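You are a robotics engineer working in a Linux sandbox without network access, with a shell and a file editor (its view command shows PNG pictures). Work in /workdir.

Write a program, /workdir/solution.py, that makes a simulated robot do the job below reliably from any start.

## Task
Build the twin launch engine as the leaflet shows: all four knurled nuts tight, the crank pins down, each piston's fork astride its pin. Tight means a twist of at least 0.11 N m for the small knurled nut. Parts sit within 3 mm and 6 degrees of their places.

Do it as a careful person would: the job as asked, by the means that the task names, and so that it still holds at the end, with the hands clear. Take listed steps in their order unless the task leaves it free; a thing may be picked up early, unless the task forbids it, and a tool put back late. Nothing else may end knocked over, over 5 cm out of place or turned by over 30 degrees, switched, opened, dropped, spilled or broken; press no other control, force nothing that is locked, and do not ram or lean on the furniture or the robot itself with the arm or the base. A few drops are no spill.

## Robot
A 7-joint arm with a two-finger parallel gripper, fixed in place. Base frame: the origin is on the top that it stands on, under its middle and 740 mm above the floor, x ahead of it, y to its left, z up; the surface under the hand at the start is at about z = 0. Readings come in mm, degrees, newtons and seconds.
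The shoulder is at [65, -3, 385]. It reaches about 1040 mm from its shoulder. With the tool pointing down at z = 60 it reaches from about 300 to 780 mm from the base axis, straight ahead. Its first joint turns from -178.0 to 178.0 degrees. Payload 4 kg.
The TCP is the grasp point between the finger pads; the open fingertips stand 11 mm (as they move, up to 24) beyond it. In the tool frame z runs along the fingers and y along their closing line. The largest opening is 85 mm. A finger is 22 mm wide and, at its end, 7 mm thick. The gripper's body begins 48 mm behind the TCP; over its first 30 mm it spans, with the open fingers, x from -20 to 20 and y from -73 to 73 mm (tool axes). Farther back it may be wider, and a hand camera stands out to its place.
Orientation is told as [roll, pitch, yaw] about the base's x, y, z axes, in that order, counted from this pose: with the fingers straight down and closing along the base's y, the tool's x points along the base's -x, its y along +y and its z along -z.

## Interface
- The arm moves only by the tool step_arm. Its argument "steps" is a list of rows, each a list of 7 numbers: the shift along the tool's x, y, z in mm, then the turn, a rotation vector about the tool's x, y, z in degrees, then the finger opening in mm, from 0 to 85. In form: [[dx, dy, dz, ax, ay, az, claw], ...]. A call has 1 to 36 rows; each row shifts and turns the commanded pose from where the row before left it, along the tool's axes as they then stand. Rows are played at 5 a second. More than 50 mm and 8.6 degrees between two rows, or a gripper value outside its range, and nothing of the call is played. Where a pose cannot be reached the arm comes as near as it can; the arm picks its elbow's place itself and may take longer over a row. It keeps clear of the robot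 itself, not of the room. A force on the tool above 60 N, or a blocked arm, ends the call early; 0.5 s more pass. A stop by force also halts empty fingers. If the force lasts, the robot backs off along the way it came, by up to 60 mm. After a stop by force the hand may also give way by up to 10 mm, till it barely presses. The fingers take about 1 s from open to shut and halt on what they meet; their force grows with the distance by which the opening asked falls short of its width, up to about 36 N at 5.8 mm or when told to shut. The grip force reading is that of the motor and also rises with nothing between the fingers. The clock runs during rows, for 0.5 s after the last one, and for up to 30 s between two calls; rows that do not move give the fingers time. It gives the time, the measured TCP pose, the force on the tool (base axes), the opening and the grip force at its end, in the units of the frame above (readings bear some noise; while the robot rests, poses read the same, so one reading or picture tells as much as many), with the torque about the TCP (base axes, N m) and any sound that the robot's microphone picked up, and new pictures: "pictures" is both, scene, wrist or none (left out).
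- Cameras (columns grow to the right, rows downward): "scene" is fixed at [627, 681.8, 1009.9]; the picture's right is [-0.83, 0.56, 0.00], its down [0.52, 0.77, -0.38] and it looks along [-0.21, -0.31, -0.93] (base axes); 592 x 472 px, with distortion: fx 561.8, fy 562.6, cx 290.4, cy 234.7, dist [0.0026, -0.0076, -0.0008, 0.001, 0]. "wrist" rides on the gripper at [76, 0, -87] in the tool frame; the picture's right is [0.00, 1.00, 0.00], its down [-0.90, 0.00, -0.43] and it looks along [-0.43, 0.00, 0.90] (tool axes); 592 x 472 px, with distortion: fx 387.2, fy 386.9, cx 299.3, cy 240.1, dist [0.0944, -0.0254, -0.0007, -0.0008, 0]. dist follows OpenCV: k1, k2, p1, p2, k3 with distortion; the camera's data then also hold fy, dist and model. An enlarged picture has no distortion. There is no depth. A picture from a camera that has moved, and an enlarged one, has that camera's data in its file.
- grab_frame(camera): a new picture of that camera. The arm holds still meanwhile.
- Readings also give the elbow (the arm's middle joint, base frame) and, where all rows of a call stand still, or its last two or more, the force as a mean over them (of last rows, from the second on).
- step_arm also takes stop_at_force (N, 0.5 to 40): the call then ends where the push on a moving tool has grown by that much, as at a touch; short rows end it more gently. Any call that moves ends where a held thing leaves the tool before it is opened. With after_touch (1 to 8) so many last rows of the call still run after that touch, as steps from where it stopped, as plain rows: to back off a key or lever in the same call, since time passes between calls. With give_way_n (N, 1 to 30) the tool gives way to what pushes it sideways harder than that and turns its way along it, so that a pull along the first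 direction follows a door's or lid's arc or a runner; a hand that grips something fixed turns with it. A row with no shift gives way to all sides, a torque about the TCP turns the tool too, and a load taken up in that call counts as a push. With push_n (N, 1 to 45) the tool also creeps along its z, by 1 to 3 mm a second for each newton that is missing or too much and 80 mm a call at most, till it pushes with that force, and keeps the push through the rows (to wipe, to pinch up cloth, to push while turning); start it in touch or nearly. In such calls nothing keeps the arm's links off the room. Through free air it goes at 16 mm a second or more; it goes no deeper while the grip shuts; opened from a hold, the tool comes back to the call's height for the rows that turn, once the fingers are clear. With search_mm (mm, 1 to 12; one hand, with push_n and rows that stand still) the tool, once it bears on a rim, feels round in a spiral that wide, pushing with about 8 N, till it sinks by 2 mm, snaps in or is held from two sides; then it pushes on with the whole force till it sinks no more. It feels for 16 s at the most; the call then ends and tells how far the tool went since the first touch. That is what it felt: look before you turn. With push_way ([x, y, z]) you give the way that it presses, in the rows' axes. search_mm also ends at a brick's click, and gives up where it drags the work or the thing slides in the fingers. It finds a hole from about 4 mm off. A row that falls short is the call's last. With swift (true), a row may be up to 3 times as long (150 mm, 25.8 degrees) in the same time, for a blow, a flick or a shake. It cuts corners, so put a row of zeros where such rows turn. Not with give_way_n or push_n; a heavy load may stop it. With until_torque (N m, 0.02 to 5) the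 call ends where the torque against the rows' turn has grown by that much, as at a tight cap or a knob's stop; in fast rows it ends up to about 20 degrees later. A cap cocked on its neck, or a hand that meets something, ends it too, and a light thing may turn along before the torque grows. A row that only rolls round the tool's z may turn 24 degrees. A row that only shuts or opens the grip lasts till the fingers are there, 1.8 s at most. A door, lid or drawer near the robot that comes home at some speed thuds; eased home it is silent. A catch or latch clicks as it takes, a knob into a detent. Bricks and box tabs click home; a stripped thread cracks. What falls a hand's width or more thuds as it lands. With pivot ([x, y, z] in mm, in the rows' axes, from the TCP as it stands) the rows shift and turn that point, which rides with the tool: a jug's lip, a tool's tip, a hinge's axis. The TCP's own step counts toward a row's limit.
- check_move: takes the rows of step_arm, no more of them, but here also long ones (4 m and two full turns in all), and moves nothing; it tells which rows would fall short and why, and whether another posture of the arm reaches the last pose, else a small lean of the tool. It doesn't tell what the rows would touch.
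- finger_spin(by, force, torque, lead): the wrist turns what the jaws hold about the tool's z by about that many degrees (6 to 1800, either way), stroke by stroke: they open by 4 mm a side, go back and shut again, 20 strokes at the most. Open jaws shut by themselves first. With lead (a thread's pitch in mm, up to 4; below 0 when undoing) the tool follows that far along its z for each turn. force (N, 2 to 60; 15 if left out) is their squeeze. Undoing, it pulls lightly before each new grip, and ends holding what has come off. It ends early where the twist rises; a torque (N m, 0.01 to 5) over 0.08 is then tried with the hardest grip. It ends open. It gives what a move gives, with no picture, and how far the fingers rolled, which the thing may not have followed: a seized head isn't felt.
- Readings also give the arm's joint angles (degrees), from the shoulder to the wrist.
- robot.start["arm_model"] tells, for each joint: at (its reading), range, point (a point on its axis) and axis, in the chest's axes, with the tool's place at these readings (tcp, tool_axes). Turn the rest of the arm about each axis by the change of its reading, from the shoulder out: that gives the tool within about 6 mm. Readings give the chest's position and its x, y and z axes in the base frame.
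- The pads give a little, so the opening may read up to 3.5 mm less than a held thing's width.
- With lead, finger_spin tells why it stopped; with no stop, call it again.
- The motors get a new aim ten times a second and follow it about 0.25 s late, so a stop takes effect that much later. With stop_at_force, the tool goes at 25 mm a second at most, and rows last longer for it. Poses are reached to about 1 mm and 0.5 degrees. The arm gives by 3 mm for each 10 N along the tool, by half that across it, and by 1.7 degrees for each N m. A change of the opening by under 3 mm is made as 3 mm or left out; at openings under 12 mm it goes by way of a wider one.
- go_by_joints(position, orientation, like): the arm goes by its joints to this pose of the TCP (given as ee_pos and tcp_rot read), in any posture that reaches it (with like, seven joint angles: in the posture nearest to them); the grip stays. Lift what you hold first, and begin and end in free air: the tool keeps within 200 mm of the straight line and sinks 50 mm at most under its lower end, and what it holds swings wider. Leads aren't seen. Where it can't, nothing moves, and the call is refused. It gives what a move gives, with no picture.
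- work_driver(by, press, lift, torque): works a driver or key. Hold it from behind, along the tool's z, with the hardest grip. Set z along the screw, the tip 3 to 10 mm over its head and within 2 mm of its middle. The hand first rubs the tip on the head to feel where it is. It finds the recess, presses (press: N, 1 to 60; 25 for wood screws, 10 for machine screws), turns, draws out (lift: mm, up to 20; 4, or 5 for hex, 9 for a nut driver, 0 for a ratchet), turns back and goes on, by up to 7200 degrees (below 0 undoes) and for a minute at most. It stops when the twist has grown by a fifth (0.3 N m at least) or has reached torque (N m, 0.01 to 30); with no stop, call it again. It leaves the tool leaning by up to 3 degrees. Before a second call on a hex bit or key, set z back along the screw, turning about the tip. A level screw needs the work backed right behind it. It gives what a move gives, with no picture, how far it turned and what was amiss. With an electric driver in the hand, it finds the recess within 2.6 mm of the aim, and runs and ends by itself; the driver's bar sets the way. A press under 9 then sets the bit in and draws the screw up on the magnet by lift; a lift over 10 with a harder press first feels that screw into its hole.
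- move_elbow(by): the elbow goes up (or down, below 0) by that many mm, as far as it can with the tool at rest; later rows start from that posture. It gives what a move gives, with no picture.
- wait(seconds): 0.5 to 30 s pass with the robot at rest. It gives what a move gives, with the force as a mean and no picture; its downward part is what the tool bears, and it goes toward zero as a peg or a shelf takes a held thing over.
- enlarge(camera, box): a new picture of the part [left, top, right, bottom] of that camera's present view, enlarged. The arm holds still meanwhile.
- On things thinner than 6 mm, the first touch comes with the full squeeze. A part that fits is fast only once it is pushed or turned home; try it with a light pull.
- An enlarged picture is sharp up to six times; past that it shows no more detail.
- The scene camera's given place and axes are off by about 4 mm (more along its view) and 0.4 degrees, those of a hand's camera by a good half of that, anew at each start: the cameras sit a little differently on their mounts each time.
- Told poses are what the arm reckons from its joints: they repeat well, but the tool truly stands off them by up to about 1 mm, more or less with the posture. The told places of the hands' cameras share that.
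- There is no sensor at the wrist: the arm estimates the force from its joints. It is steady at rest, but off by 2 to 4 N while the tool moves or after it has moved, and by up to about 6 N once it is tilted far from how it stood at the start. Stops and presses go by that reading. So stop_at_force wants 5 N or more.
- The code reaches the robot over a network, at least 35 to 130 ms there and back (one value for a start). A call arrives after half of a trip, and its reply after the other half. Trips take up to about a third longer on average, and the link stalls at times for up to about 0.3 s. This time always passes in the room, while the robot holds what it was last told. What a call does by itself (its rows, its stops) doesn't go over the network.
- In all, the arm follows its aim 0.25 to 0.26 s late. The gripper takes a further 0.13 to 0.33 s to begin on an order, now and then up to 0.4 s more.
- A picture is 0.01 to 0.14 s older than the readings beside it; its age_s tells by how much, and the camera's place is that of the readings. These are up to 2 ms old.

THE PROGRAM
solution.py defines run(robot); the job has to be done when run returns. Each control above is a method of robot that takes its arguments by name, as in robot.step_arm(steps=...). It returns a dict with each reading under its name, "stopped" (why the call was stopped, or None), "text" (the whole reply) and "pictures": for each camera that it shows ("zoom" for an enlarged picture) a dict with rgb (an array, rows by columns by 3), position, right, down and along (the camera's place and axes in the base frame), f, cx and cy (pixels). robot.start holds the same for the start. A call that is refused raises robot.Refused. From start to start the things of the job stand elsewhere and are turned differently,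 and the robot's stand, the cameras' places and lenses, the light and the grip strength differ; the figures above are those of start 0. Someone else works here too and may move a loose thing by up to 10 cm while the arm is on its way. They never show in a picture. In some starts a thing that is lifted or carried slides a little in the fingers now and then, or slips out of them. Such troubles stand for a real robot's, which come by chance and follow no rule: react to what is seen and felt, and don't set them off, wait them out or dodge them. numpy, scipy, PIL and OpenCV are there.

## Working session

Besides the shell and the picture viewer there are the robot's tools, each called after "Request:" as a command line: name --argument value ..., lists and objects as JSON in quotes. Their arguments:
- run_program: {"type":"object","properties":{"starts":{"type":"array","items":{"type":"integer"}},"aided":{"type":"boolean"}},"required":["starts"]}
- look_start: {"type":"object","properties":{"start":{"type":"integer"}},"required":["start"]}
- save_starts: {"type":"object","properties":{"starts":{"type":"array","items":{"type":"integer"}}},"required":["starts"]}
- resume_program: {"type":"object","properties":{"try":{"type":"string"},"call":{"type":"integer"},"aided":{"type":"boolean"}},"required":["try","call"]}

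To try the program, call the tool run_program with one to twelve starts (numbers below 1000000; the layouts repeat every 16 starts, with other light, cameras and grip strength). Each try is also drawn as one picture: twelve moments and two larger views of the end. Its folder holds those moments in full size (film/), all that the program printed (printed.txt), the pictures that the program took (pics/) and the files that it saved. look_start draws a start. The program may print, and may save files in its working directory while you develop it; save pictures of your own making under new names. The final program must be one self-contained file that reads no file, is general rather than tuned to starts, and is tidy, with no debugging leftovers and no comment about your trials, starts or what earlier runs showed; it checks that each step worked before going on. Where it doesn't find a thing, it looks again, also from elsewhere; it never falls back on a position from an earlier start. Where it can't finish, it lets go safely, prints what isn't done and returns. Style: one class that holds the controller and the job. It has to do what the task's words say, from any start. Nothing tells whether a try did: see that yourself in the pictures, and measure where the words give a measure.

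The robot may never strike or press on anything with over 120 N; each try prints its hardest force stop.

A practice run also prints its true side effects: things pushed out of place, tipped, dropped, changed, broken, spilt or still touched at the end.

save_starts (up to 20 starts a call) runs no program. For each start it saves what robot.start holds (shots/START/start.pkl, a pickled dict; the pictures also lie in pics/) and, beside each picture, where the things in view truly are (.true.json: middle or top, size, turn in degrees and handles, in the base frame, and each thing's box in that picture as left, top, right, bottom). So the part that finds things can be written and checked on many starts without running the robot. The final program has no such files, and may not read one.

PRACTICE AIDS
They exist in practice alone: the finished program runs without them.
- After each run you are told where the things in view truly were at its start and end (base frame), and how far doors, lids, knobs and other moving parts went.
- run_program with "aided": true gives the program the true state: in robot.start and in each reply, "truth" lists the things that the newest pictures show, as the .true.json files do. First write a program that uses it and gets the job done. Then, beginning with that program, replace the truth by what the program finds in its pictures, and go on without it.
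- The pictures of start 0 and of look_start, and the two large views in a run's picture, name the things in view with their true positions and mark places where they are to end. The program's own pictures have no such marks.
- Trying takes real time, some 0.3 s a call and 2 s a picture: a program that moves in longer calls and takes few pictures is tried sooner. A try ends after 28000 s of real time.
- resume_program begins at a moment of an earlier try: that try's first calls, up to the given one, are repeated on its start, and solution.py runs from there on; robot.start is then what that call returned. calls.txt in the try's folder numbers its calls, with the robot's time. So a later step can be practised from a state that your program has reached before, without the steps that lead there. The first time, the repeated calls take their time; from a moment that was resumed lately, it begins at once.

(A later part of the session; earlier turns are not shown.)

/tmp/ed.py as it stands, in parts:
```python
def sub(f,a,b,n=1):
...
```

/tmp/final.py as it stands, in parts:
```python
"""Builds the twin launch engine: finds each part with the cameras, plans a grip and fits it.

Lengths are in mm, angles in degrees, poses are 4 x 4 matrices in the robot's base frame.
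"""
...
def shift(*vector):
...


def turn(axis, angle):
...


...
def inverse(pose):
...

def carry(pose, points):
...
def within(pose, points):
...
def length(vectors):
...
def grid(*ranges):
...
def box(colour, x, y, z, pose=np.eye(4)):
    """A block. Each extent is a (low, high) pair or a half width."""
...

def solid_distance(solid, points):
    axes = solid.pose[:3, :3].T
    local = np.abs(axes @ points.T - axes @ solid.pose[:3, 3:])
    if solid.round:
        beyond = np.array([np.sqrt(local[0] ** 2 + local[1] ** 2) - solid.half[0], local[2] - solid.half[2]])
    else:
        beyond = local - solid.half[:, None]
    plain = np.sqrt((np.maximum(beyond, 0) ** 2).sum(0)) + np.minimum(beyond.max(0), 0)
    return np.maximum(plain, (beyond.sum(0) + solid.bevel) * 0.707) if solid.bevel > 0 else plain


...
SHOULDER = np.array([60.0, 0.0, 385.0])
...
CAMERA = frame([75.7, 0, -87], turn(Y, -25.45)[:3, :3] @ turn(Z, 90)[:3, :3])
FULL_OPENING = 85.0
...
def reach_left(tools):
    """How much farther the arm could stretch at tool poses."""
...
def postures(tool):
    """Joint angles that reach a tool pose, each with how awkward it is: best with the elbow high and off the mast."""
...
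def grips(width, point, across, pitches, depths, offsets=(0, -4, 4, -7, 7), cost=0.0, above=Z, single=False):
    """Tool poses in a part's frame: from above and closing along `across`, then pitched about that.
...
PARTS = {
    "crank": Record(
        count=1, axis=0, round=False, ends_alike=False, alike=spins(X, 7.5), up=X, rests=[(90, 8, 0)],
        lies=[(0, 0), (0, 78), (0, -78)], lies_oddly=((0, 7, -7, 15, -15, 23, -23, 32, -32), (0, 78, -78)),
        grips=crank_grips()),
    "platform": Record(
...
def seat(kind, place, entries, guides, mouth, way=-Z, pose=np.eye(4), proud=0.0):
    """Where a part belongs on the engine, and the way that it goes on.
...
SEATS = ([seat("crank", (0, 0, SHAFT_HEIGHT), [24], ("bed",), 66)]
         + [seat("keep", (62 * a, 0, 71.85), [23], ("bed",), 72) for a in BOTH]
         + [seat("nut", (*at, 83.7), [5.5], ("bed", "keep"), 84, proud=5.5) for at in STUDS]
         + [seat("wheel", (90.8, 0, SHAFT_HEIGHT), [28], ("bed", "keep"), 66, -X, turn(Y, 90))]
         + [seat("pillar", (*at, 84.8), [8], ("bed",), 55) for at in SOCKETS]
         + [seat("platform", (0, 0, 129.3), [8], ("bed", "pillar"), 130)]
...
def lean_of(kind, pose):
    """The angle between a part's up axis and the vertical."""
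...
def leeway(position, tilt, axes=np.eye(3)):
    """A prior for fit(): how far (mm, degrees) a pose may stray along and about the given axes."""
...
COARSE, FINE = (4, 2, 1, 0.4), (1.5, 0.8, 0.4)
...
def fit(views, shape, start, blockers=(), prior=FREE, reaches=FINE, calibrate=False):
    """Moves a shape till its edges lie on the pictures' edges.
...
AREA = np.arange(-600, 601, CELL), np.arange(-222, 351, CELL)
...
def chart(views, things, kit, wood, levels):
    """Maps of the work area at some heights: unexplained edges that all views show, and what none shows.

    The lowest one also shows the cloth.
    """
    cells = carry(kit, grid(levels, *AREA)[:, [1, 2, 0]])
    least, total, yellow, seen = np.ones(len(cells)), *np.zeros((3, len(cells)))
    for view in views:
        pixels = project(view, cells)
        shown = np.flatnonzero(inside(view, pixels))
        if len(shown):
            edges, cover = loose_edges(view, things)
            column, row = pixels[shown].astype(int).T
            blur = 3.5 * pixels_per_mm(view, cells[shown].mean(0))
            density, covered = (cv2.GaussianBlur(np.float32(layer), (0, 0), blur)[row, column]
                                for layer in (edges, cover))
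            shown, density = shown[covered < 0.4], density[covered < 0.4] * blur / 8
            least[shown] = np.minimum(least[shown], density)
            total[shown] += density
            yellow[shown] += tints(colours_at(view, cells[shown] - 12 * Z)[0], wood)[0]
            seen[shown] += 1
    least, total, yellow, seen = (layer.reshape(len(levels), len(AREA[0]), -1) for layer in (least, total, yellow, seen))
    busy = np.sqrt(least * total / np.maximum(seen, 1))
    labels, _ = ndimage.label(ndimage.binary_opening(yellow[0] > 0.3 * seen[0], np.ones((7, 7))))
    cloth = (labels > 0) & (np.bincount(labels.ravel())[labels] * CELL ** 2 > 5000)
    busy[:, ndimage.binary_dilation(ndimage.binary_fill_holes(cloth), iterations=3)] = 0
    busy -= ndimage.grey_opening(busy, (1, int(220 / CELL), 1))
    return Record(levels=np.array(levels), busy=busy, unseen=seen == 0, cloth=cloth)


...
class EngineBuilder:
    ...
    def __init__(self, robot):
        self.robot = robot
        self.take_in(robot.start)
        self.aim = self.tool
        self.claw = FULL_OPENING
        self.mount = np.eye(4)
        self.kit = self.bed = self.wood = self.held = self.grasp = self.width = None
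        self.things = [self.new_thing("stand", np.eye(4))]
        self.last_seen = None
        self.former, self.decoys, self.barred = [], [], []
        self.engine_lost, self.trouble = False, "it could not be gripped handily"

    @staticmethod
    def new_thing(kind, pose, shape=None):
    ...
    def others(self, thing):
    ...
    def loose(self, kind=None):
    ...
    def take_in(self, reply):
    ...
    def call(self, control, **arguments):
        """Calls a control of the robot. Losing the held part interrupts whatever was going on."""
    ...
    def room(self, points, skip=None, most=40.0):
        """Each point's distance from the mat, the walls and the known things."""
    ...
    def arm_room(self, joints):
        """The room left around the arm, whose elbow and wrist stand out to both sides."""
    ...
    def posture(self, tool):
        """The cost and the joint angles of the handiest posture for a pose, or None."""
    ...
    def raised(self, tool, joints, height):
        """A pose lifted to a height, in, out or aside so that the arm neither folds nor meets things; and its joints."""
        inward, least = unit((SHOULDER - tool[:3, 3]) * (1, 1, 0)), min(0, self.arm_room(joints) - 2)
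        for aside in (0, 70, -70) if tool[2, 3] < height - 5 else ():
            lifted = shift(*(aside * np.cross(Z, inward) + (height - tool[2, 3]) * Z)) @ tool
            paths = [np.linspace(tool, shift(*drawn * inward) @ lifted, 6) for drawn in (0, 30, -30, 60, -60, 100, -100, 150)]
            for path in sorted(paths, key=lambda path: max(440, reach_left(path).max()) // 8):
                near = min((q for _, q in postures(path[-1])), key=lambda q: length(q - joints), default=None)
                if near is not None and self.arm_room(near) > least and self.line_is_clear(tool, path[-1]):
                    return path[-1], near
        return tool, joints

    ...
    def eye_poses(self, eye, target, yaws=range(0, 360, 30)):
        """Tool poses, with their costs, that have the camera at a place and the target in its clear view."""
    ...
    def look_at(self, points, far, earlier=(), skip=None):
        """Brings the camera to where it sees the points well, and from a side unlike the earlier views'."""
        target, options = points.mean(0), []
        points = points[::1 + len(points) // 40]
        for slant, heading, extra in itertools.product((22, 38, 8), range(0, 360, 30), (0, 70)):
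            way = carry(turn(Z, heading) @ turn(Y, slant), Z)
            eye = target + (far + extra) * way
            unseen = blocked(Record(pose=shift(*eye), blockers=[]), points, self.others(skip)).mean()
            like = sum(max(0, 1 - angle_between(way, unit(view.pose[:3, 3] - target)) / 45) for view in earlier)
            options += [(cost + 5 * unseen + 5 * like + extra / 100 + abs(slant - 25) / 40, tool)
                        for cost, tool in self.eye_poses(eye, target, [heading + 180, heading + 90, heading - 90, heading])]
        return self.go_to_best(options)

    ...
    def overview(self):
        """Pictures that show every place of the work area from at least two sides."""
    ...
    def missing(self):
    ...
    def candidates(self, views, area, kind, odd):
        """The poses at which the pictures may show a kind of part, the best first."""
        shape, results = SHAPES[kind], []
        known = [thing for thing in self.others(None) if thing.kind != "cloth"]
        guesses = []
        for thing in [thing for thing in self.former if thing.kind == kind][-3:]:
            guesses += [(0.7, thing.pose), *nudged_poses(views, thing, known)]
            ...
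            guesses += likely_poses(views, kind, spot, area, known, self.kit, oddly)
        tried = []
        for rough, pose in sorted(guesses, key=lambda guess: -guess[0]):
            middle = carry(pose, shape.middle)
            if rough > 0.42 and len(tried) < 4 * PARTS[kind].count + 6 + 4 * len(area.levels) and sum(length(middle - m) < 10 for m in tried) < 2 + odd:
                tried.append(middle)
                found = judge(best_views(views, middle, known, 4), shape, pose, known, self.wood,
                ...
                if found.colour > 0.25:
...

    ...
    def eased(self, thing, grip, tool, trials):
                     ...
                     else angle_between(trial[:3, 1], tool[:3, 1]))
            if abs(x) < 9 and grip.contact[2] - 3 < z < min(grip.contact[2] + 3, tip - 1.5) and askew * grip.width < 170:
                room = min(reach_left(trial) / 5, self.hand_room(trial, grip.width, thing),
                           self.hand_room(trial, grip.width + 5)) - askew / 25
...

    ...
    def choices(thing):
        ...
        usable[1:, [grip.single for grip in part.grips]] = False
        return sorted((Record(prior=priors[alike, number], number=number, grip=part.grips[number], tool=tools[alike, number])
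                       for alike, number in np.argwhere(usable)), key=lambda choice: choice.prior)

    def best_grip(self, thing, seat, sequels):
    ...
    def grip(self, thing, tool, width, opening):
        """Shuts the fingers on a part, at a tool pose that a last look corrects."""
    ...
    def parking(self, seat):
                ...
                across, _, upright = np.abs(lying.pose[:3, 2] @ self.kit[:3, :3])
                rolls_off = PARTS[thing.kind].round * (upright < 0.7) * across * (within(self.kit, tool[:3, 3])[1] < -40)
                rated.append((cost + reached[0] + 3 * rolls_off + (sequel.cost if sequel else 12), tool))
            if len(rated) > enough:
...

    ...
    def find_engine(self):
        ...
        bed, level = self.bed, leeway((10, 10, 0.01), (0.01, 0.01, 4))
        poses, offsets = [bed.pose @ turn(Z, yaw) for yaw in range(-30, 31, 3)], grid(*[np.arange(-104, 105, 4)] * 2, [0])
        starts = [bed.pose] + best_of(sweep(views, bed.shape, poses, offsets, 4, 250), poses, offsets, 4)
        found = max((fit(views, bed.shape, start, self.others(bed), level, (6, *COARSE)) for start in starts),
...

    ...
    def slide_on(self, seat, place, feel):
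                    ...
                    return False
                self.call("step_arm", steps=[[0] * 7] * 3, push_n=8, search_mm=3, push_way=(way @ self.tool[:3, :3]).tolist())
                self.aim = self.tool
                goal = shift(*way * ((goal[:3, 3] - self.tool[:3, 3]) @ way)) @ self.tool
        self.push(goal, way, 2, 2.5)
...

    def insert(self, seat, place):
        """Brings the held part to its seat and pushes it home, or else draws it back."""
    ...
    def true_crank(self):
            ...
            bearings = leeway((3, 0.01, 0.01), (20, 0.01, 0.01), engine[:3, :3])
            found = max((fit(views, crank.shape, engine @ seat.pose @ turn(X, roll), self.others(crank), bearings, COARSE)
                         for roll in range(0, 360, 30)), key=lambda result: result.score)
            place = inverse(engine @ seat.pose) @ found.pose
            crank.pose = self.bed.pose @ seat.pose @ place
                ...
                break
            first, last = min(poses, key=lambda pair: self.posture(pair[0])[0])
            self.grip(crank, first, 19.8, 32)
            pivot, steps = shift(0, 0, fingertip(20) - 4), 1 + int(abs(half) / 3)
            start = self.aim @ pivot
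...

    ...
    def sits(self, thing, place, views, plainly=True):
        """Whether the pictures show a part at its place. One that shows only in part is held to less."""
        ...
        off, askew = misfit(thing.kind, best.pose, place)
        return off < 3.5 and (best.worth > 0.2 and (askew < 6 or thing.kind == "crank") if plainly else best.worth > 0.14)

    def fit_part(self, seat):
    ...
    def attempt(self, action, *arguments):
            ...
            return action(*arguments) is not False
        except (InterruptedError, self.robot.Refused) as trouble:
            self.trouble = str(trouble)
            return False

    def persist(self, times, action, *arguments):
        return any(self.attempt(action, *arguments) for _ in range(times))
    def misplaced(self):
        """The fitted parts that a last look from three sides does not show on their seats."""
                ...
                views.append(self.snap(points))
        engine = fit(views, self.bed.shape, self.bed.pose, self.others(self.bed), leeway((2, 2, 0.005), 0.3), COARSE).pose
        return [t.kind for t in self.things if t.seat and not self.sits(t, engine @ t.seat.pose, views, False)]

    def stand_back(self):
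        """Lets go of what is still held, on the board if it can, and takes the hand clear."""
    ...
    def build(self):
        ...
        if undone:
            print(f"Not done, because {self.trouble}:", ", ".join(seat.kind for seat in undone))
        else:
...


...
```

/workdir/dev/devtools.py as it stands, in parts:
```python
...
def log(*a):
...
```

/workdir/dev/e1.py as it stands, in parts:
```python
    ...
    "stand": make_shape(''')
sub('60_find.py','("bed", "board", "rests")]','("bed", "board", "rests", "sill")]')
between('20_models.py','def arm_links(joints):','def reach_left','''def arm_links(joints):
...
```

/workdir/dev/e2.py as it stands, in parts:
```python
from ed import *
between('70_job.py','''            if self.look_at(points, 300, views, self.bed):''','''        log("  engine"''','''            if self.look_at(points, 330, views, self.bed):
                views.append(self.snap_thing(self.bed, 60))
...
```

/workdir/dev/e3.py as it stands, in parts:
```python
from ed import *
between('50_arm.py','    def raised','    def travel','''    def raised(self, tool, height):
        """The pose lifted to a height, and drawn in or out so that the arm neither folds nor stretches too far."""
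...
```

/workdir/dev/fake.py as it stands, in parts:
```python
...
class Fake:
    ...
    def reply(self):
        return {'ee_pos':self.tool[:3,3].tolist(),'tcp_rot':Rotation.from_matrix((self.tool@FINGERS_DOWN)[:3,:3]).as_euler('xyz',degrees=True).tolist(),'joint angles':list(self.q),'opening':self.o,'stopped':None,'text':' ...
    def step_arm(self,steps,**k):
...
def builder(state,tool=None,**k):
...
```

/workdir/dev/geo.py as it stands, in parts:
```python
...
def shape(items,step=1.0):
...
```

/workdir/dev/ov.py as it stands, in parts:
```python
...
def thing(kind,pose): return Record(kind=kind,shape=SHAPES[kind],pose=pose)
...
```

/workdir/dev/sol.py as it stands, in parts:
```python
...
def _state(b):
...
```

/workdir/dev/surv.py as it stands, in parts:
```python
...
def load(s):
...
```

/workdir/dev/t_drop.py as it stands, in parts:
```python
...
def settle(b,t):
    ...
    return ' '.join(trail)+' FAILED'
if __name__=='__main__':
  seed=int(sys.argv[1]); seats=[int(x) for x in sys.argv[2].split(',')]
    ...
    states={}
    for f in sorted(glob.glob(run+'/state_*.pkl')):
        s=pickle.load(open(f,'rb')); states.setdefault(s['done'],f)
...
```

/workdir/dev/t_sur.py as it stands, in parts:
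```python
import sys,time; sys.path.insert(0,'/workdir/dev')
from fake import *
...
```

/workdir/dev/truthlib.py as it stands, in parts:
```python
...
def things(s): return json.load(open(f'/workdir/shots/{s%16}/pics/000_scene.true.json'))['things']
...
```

```bash
cd /workdir; python - <<'E'
import sys; sys.path.insert(0,'/workdir/dev')
from ed import *
sub('10_head.py','''"""Builds the twin launch engine: finds each part with the cameras, plans a grip and fits it.

Lengths''','''"""Builds the twin launch engine in the leaflet's order.

The kit and the gripper are modelled as rods and boxes. The same models serve to find and measure things, by
laying their edges on the pictures' edges, and to plan grips and paths that keep clear of everything else.
For each seat on the engine the robot measures a loose part, picks it up (setting it down once or twice if it
has to be turned over), lines it up by the hand camera, pushes it home by feel and checks how it sits. A part
that slips or has been moved is searched for, and the step is tried again.

Lengths''')
sub('10_head.py','''def solid_distance(solid, points):
''','''def solid_distance(solid, points):
    """Signed distance from a rod or a box."""
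''')
sub('35_search.py','''    least, total, yellow, seen = (layer.reshape(len(levels), len(AREA[0]), -1) for layer in (least, total, yellow, seen))
''','''    least, total, yellow, seen = np.reshape([least, total, yellow, seen], (4, len(levels), len(AREA[0]), -1))
''')
sub('50_arm.py','''"""A pose lifted to a height, in, out or aside so that the arm neither folds nor meets things; and its joints."""''',
 '''"""A pose lifted to a height and shifted so that the arm neither folds nor meets things; and its joints."""''')
sub('50_arm.py','''            paths = [np.linspace(tool, shift(*drawn * inward) @ lifted, 6) for drawn in (0, 30, -30, 60, -60, 100, -100, 150)]
''','''            paths = [np.linspace(tool, shift(*drawn * inward) @ lifted, 6)
                     for drawn in (0, 30, -30, 60, -60, 100, -100, 150)]
''')
sub('50_arm.py','''for cost, tool in self.eye_poses(eye, target, [heading + 180, heading + 90, heading - 90, heading])]''',
 '''for cost, tool in self.eye_poses(eye, target, heading + np.array([180, 90, -90, 0]))]''')
sub('50_arm.py','''        self.robot = robot
        self.take_in(robot.start)
        self.aim = self.tool
        self.claw = FULL_OPENING
        self.mount = np.eye(4)
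        self.kit = self.bed = self.wood = self.held = self.grasp = self.width = None
        self.things = [self.new_thing("stand", np.eye(4))]
        self.last_seen = None
        self.former, self.decoys, self.barred = [], [], []
        self.engine_lost, self.trouble = False, "it could not be gripped handily"
''','''        self.robot = robot
        self.take_in(robot.start)
        self.aim, self.claw = self.tool, FULL_OPENING       # what the arm and the fingers were last told
        self.mount = np.eye(4)                              # how the hand camera truly sits, against its told place
        self.kit = self.bed = self.wood = None              # the kit's pose, the engine bed, the board's colour
        self.held = self.grasp = self.width = None          # the held part, its pose in the tool, its width there
        self.things = [self.new_thing("stand", np.eye(4))]  # all that is known to be in the room
        self.last_seen = None                               # where to begin the next search
        self.former, self.decoys = [], []                   # where parts have been, and where they only seemed to be
        self.barred = []                                    # tool poses that the arm found no way to
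        self.engine_lost = False
''')
sub('60_find.py','''        tried = []
        for rough, pose in sorted(guesses, key=lambda guess: -guess[0]):
            middle = carry(pose, shape.middle)
            if rough > 0.42 and len(tried) < 4 * PARTS[kind].count + 6 + 4 * len(area.levels) and sum(length(middle - m) < 10 for m in tried) < 2 + odd:
''','''        tried, most = [], 6 + 4 * (PARTS[kind].count + len(area.levels))
        for rough, pose in sorted(guesses, key=lambda guess: -guess[0]):
            middle = carry(pose, shape.middle)
            if rough > 0.42 and len(tried) < most and sum(length(middle - other) < 10 for other in tried) < 2 + odd:
''')
sub('70_job.py','''            if abs(x) < 9 and grip.contact[2] - 3 < z < min(grip.contact[2] + 3, tip - 1.5) and askew * grip.width < 170:
''','''            if abs(x) < 9 and abs(z - grip.contact[2]) < 3 and z < tip - 1.5 and askew * grip.width < 170:
''')
sub('70_job.py','''        return sorted((Record(prior=priors[alike, number], number=number, grip=part.grips[number], tool=tools[alike, number])
                       for alike, number in np.argwhere(usable)), key=lambda choice: choice.prior)
''','''        found = [Record(prior=priors[alike, number], number=number, grip=part.grips[number], tool=tools[alike, number])
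                 for alike, number in np.argwhere(usable)]
        return sorted(found, key=lambda choice: choice.prior)
''')
sub('70_job.py','''                rolls_off = PARTS[thing.kind].round * (upright < 0.7) * across * (within(self.kit, tool[:3, 3])[1] < -40)
''','''                near_edge = within(self.kit, tool[:3, 3])[1] < -40
                rolls_off = across * (PARTS[thing.kind].round and upright < 0.7 and near_edge)
''')
sub('70_job.py','''        poses, offsets = [bed.pose @ turn(Z, yaw) for yaw in range(-30, 31, 3)], grid(*[np.arange(-104, 105, 4)] * 2, [0])
''','''        poses = [bed.pose @ turn(Z, yaw) for yaw in range(-30, 31, 3)]
        offsets = grid(*[np.arange(-104, 105, 4)] * 2, [0])
''')
sub('70_job.py','''                self.call("step_arm", steps=[[0] * 7] * 3, push_n=8, search_mm=3, push_way=(way @ self.tool[:3, :3]).tolist())
''','''                self.call("step_arm", steps=[[0] * 7] * 3, push_n=8, search_mm=3,
                          push_way=(way @ self.tool[:3, :3]).tolist())
''')
sub('70_job.py','''            found = max((fit(views, crank.shape, engine @ seat.pose @ turn(X, roll), self.others(crank), bearings, COARSE)
                         for roll in range(0, 360, 30)), key=lambda result: result.score)
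''','''            starts = [engine @ seat.pose @ turn(X, roll) for roll in range(0, 360, 30)]
            found = max((fit(views, crank.shape, start, self.others(crank), bearings, COARSE) for start in starts),
                        key=lambda result: result.score)
''')
sub('70_job.py','''            first, last = min(poses, key=lambda pair: self.posture(pair[0])[0])
            self.grip(crank, first, 19.8, 32)
''','''            self.grip(crank, min((first for first, _ in poses), key=lambda tool: self.posture(tool)[0]), 19.8, 32)
''')
sub('70_job.py','''        return off < 3.5 and (best.worth > 0.2 and (askew < 6 or thing.kind == "crank") if plainly else best.worth > 0.14)
''','''        if plainly:
            return off < 3.5 and best.worth > 0.2 and (askew < 6 or thing.kind == "crank")
        return off < 3.5 and best.worth > 0.14
''')
sub('70_job.py','''        engine = fit(views, self.bed.shape, self.bed.pose, self.others(self.bed), leeway((2, 2, 0.005), 0.3), COARSE).pose
''','''        bed = self.bed
        engine = fit(views, bed.shape, bed.pose, self.others(bed), leeway((2, 2, 0.005), 0.3), COARSE).pose
''')
sub('70_job.py','''        except (InterruptedError, self.robot.Refused) as trouble:
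            log("TROUBLE", trouble)
            self.trouble = str(trouble)
            return False
''','''        except (InterruptedError, ValueError, self.robot.Refused) as trouble:
            log("TROUBLE", trouble, _trace(trouble))
            print(f"Setback: {trouble}.")
            return False
''')
sub('70_job.py','''print(f"Not done, because {self.trouble}:", ", ".join(seat.kind for seat in undone))''','''print("Not done:", ", ".join(seat.kind for seat in undone))''')
E
cat >> dev/devtools.py <<'E'
def _trace(e):
    import traceback
    return '' if isinstance(e, InterruptedError) else 'Traceback ' + traceback.format_exc()[-900:]
E
python dev/final.py /tmp/final.py; dev/build.sh dev/r4.py; grep -n "trouble" src/*.py
```

```text
NODOC __init__
2051 lines
src/70_job.py:538:        except (InterruptedError, ValueError, self.robot.Refused) as trouble:
src/70_job.py:539:            log("TROUBLE", trouble, _trace(trouble))
src/70_job.py:540:            print(f"Setback: {trouble}.")
```

```bash
cd /workdir/dev; cat > t_cross.py <<'E'
from t_drop import *
import re
RUNS={}
for r in sorted(glob.glob('../runs/05[257]_start*')):
    st=sorted(glob.glob(r+'/state_*.pkl'))
    if st and pickle.load(open(st[0],'rb'))['done']==0: RUNS[int(r.split('start')[1])%16]=st[0]
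same=lambda views,shape,pose,*a,**k: Record(pose=pose.copy(),worth=.6,score=.6,colour=1,extent=500)
sol.judge=sol.fit=same
class Fake2(Fake):
    def step_arm(self,steps,**k):
        self.o=steps[-1][6] or self.b.width or 0
        r=super().step_arm(steps)
        if not postures(self.tool) and reach_left(self.tool)<-4: self.notes.append('REACH')
        elif self.b.arm_room(self.q)<-8: self.notes.append('ARM%.0f'%self.b.arm_room(self.q))
        return r
    def finger_spin(self,**k): return {**self.reply(),'stopped':'twist'}
def cross(i,j,jitter=0):
    b=builder(RUNS[i]); o=builder(RUNS[j]); rng=np.random.default_rng([i,j,jitter])
    b.robot=Fake2(b.tool); b.robot.b=b; notes=b.robot.notes=[]
    if jitter:
        c=b.kit[:3,3]; m=shift(*c)@shift(*rng.uniform(-30,30,2),0)@turn(Z,rng.uniform(-8,8))@shift(*-c)
        for t in b.things[1:]: t.pose=m@t.pose
        b.kit=m@b.kit
    b.things=[t for t in b.things if t.kind not in PARTS]
    for t in o.loose():
        t.pose=b.kit@inverse(o.kit)@t.pose
        if b.room(carry(t.pose,t.shape.points)+3*Z).min()<-1.5: notes.append('clash-'+t.kind)
        b.things.append(t)
    b.snap_thing=lambda thing,m=0: Record(pose=b.tool@CAMERA,tool=b.tool)
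    b.snap=lambda *a,**k: Record(pose=b.tool@CAMERA,tool=b.tool)
    b.grip_holds=lambda: True
    b.measure=lambda t,v: same(0,0,t.pose); b.can_lie=lambda *a: True
    let_go=b.let_go
    def let():
        t=b.held; let_go()
        if t and carry(t.pose,t.shape.edges)[:,2].min()<28: settle(b,t); notes.append('park-'+t.kind)
    b.let_go=let
    def refind():
        b.last_seen=None
        if b.missing(): t=b.former[-1]; t.failures=0; b.things.append(t)
    b.look_for_missing=refind
    sol.print=lambda s,*a: notes.append(s.replace('Setback: the ','')) if 'Out of' not in s else None
    t0=time.time(); n=len(b.overview())
    if n<20: notes.append(f'views{n}')
    for k,seat in enumerate(SEATS):
        if not b.persist(6,b.step,seat):
            t=b.held or (b.loose(seat.kind) or [b.former[-1]])[0]; notes.append(f'FAILED {k} {within(b.kit,t.pose[:3,3]).round()} lean {lean_of(t.kind,t.pose):.0f} base {t.pose[:2,3].round()}')
            b.done=k; pickle.dump(sol._state(b),open(f'/tmp/cross_{i}_{j}_{jitter}.pkl','wb')); break
    else: b.misplaced(); b.stand_back()
    out=[]
    for key,g in itertools.groupby(notes): g=len(list(g)); out.append(key+(f' x{g}' if g>1 else ''))
    print(f'{i}x{j}x{jitter} {time.time()-t0:.0f}s',within(b.kit,SHOULDER)[:2].round(),'; '.join(out),flush=True)
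if __name__=='__main__':
    for a in sys.argv[1:]: cross(*map(int,a.split('x')))
E
export OMP_NUM_THREADS=1 OPENBLAS_NUM_THREADS=1; python -c "
from t_cross import *
for k in sorted(RUNS):
    b=builder(RUNS[k]); lf=[t for t in b.things if t.kind=='leaflet'][0]; print(k,RUNS[k][8:21],b.kit[:2,3].round(),round(np.degrees(np.arctan2(b.kit[1,0],b.kit[0,0]))),within(b.kit,0*Z)[:2].round(),within(b.kit,lf.pose[:3,3])[:2].round(),len(b.loose()))
"; timeout 500 python t_cross.py 1x4
```

```text
0 055_start96/s [424. 271.] -180 [425. 270.] [  3. 189.] 19
1 055_start97/s [420. 324.] 90 [-324.  420.] [ 92. 181.] 19
2 057_start98/s [421. 325.] 90 [-325.  421.] [ 78. 189.] 19
3 057_start99/s [492.  32.] 135 [326. 370.] [-68. 176.] 19
4 057_start100/ [562. -38.] 135 [425. 369.] [ 18. 194.] 19
5 057_start117/ [377. 421.] -180 [377. 421.] [-63. 199.] 19
6 057_start102/ [493. -39.] 135 [375. 321.] [ 48. 216.] 19
7 055_start103/ [457.  -4.] 135 [326. 320.] [-83. 229.] 19
8 055_start104/ [456. -75.] 135 [376. 268.] [-72. 211.] 19
9 057_start105/ [385. -67.] 45 [-225.  320.] [138. 186.] 19
10 057_start106/ [492. -39.] 135 [377. 319.] [-57. 222.] 19
11 057_start107/ [425. 271.] 180 [425. 272.] [ 85. 159.] 19
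12 057_start108/ [457.  -4.] 135 [325. 322.] [-25. 235.] 19
13 057_start109/ [375. 369.] -180 [376. 368.] [-103.  193.] 19
14 057_start110/ [492. -38.] 135 [376. 320.] [-60. 170.] 19
15 057_start111/ [457.  -4.] 135 [325. 321.] [-131.  202.] 19Traceback (most recent call last):
  File "/workdir/dev/t_cross.py", line 54, in <module>
    for a in sys.argv[1:]: cross(*map(int,a.split('x')))
                           ~~~~~^^^^^^^^^^^^^^^^^^^^^^^^
  File "/workdir/dev/t_cross.py", line 46, in cross
    if not b.persist(6,b.step,seat):
           ~~~~~~~~~^^^^^^^^^^^^^^^
  File "/workdir/dev/sol.py", line 2036, in persist
    return any(self.attempt(action, *arguments) for _ in range(times))
  File "/workdir/dev/sol.py", line 2036, in <genexpr>
    return any(self.attempt(action, *arguments) for _ in range(times))
               ~~~~~~~~~~~~^^^^^^^^^^^^^^^^^^^^
  File "/workdir/dev/sol.py", line 2029, in attempt
    return action(*arguments) is not False
           ~~~~~~^^^^^^^^^^^^
  File "/workdir/dev/sol.py", line 2015, in step
    self.fit_part(seat)
    ~~~~~~~~~~~~~^^^^^^
  File "/workdir/dev/sol.py", line 2000, in fit_part
    self.insert(seat, chosen[1])
    ~~~~~~~~~~~^^^^^^^^^^^^^^^^^
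  File "/workdir/dev/sol.py", line 1838, in insert
    home = self.slide_on(seat, place, self.held.failures > 1)
  File "/workdir/dev/sol.py", line 1828, in slide_on
    log("  home", seat.kind, short, within(goal, self.tool[:3, 3]), self.reply["ft_force"])
                                                                    ~~~~~~~~~~^^^^^^^^^^^^
KeyError: 'ft_force'
```

```bash
cd /workdir/dev; sed -i "s/'finger_force':0}/'finger_force':0,'ft_force':0}/" fake.py; export OMP_NUM_THREADS=1 OPENBLAS_NUM_THREADS=1; (timeout 560 python t_cross.py 1x4 9x12 & timeout 560 python t_cross.py 4x9 13x6; wait)
```

```text
1x4x0 85s [-324.  360.] park-keep
4x9x0 103s [383. 327.] park-keep
13x6x0 71s [316. 368.] 
9x12x0 172s [-183.  277.] clash-wheel; park-wheel x2
```

```bash
cd /workdir; mkdir -p /tmp/x1; cp dev/*.py /tmp/x1/; cd /tmp/x1; sed -i "s#/workdir/dev#/tmp/x1#" ov.py; sed -i "s#'\.\./runs#'/workdir/runs#" t_cross.py; export OMP_NUM_THREADS=1 OPENBLAS_NUM_THREADS=1
python - <<'E'
import random
random.seed(1); c=[f'{i}x{j}x{random.randint(0,1)*(1+i+j)}' for i in range(16) for j in range(16) if i!=j]; random.shuffle(c)
open('/tmp/x1/l1','w').write(' '.join(c[:60])); open('/tmp/x1/l2','w').write(' '.join(c[60:120]))
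E
sed -i 's/@turn(Z,rng.uniform(-8,8))//' t_cross.py
nohup nice -n 19 python t_cross.py $(cat l1) > o1.txt 2>&1 &
nohup nice -n 19 python t_cross.py $(cat l2) > o2.txt 2>&1 &
cd /workdir; python dev/final.py; cp solution.py bak/final_058.py
```

```text
NODOC __init__
2051 lines
```

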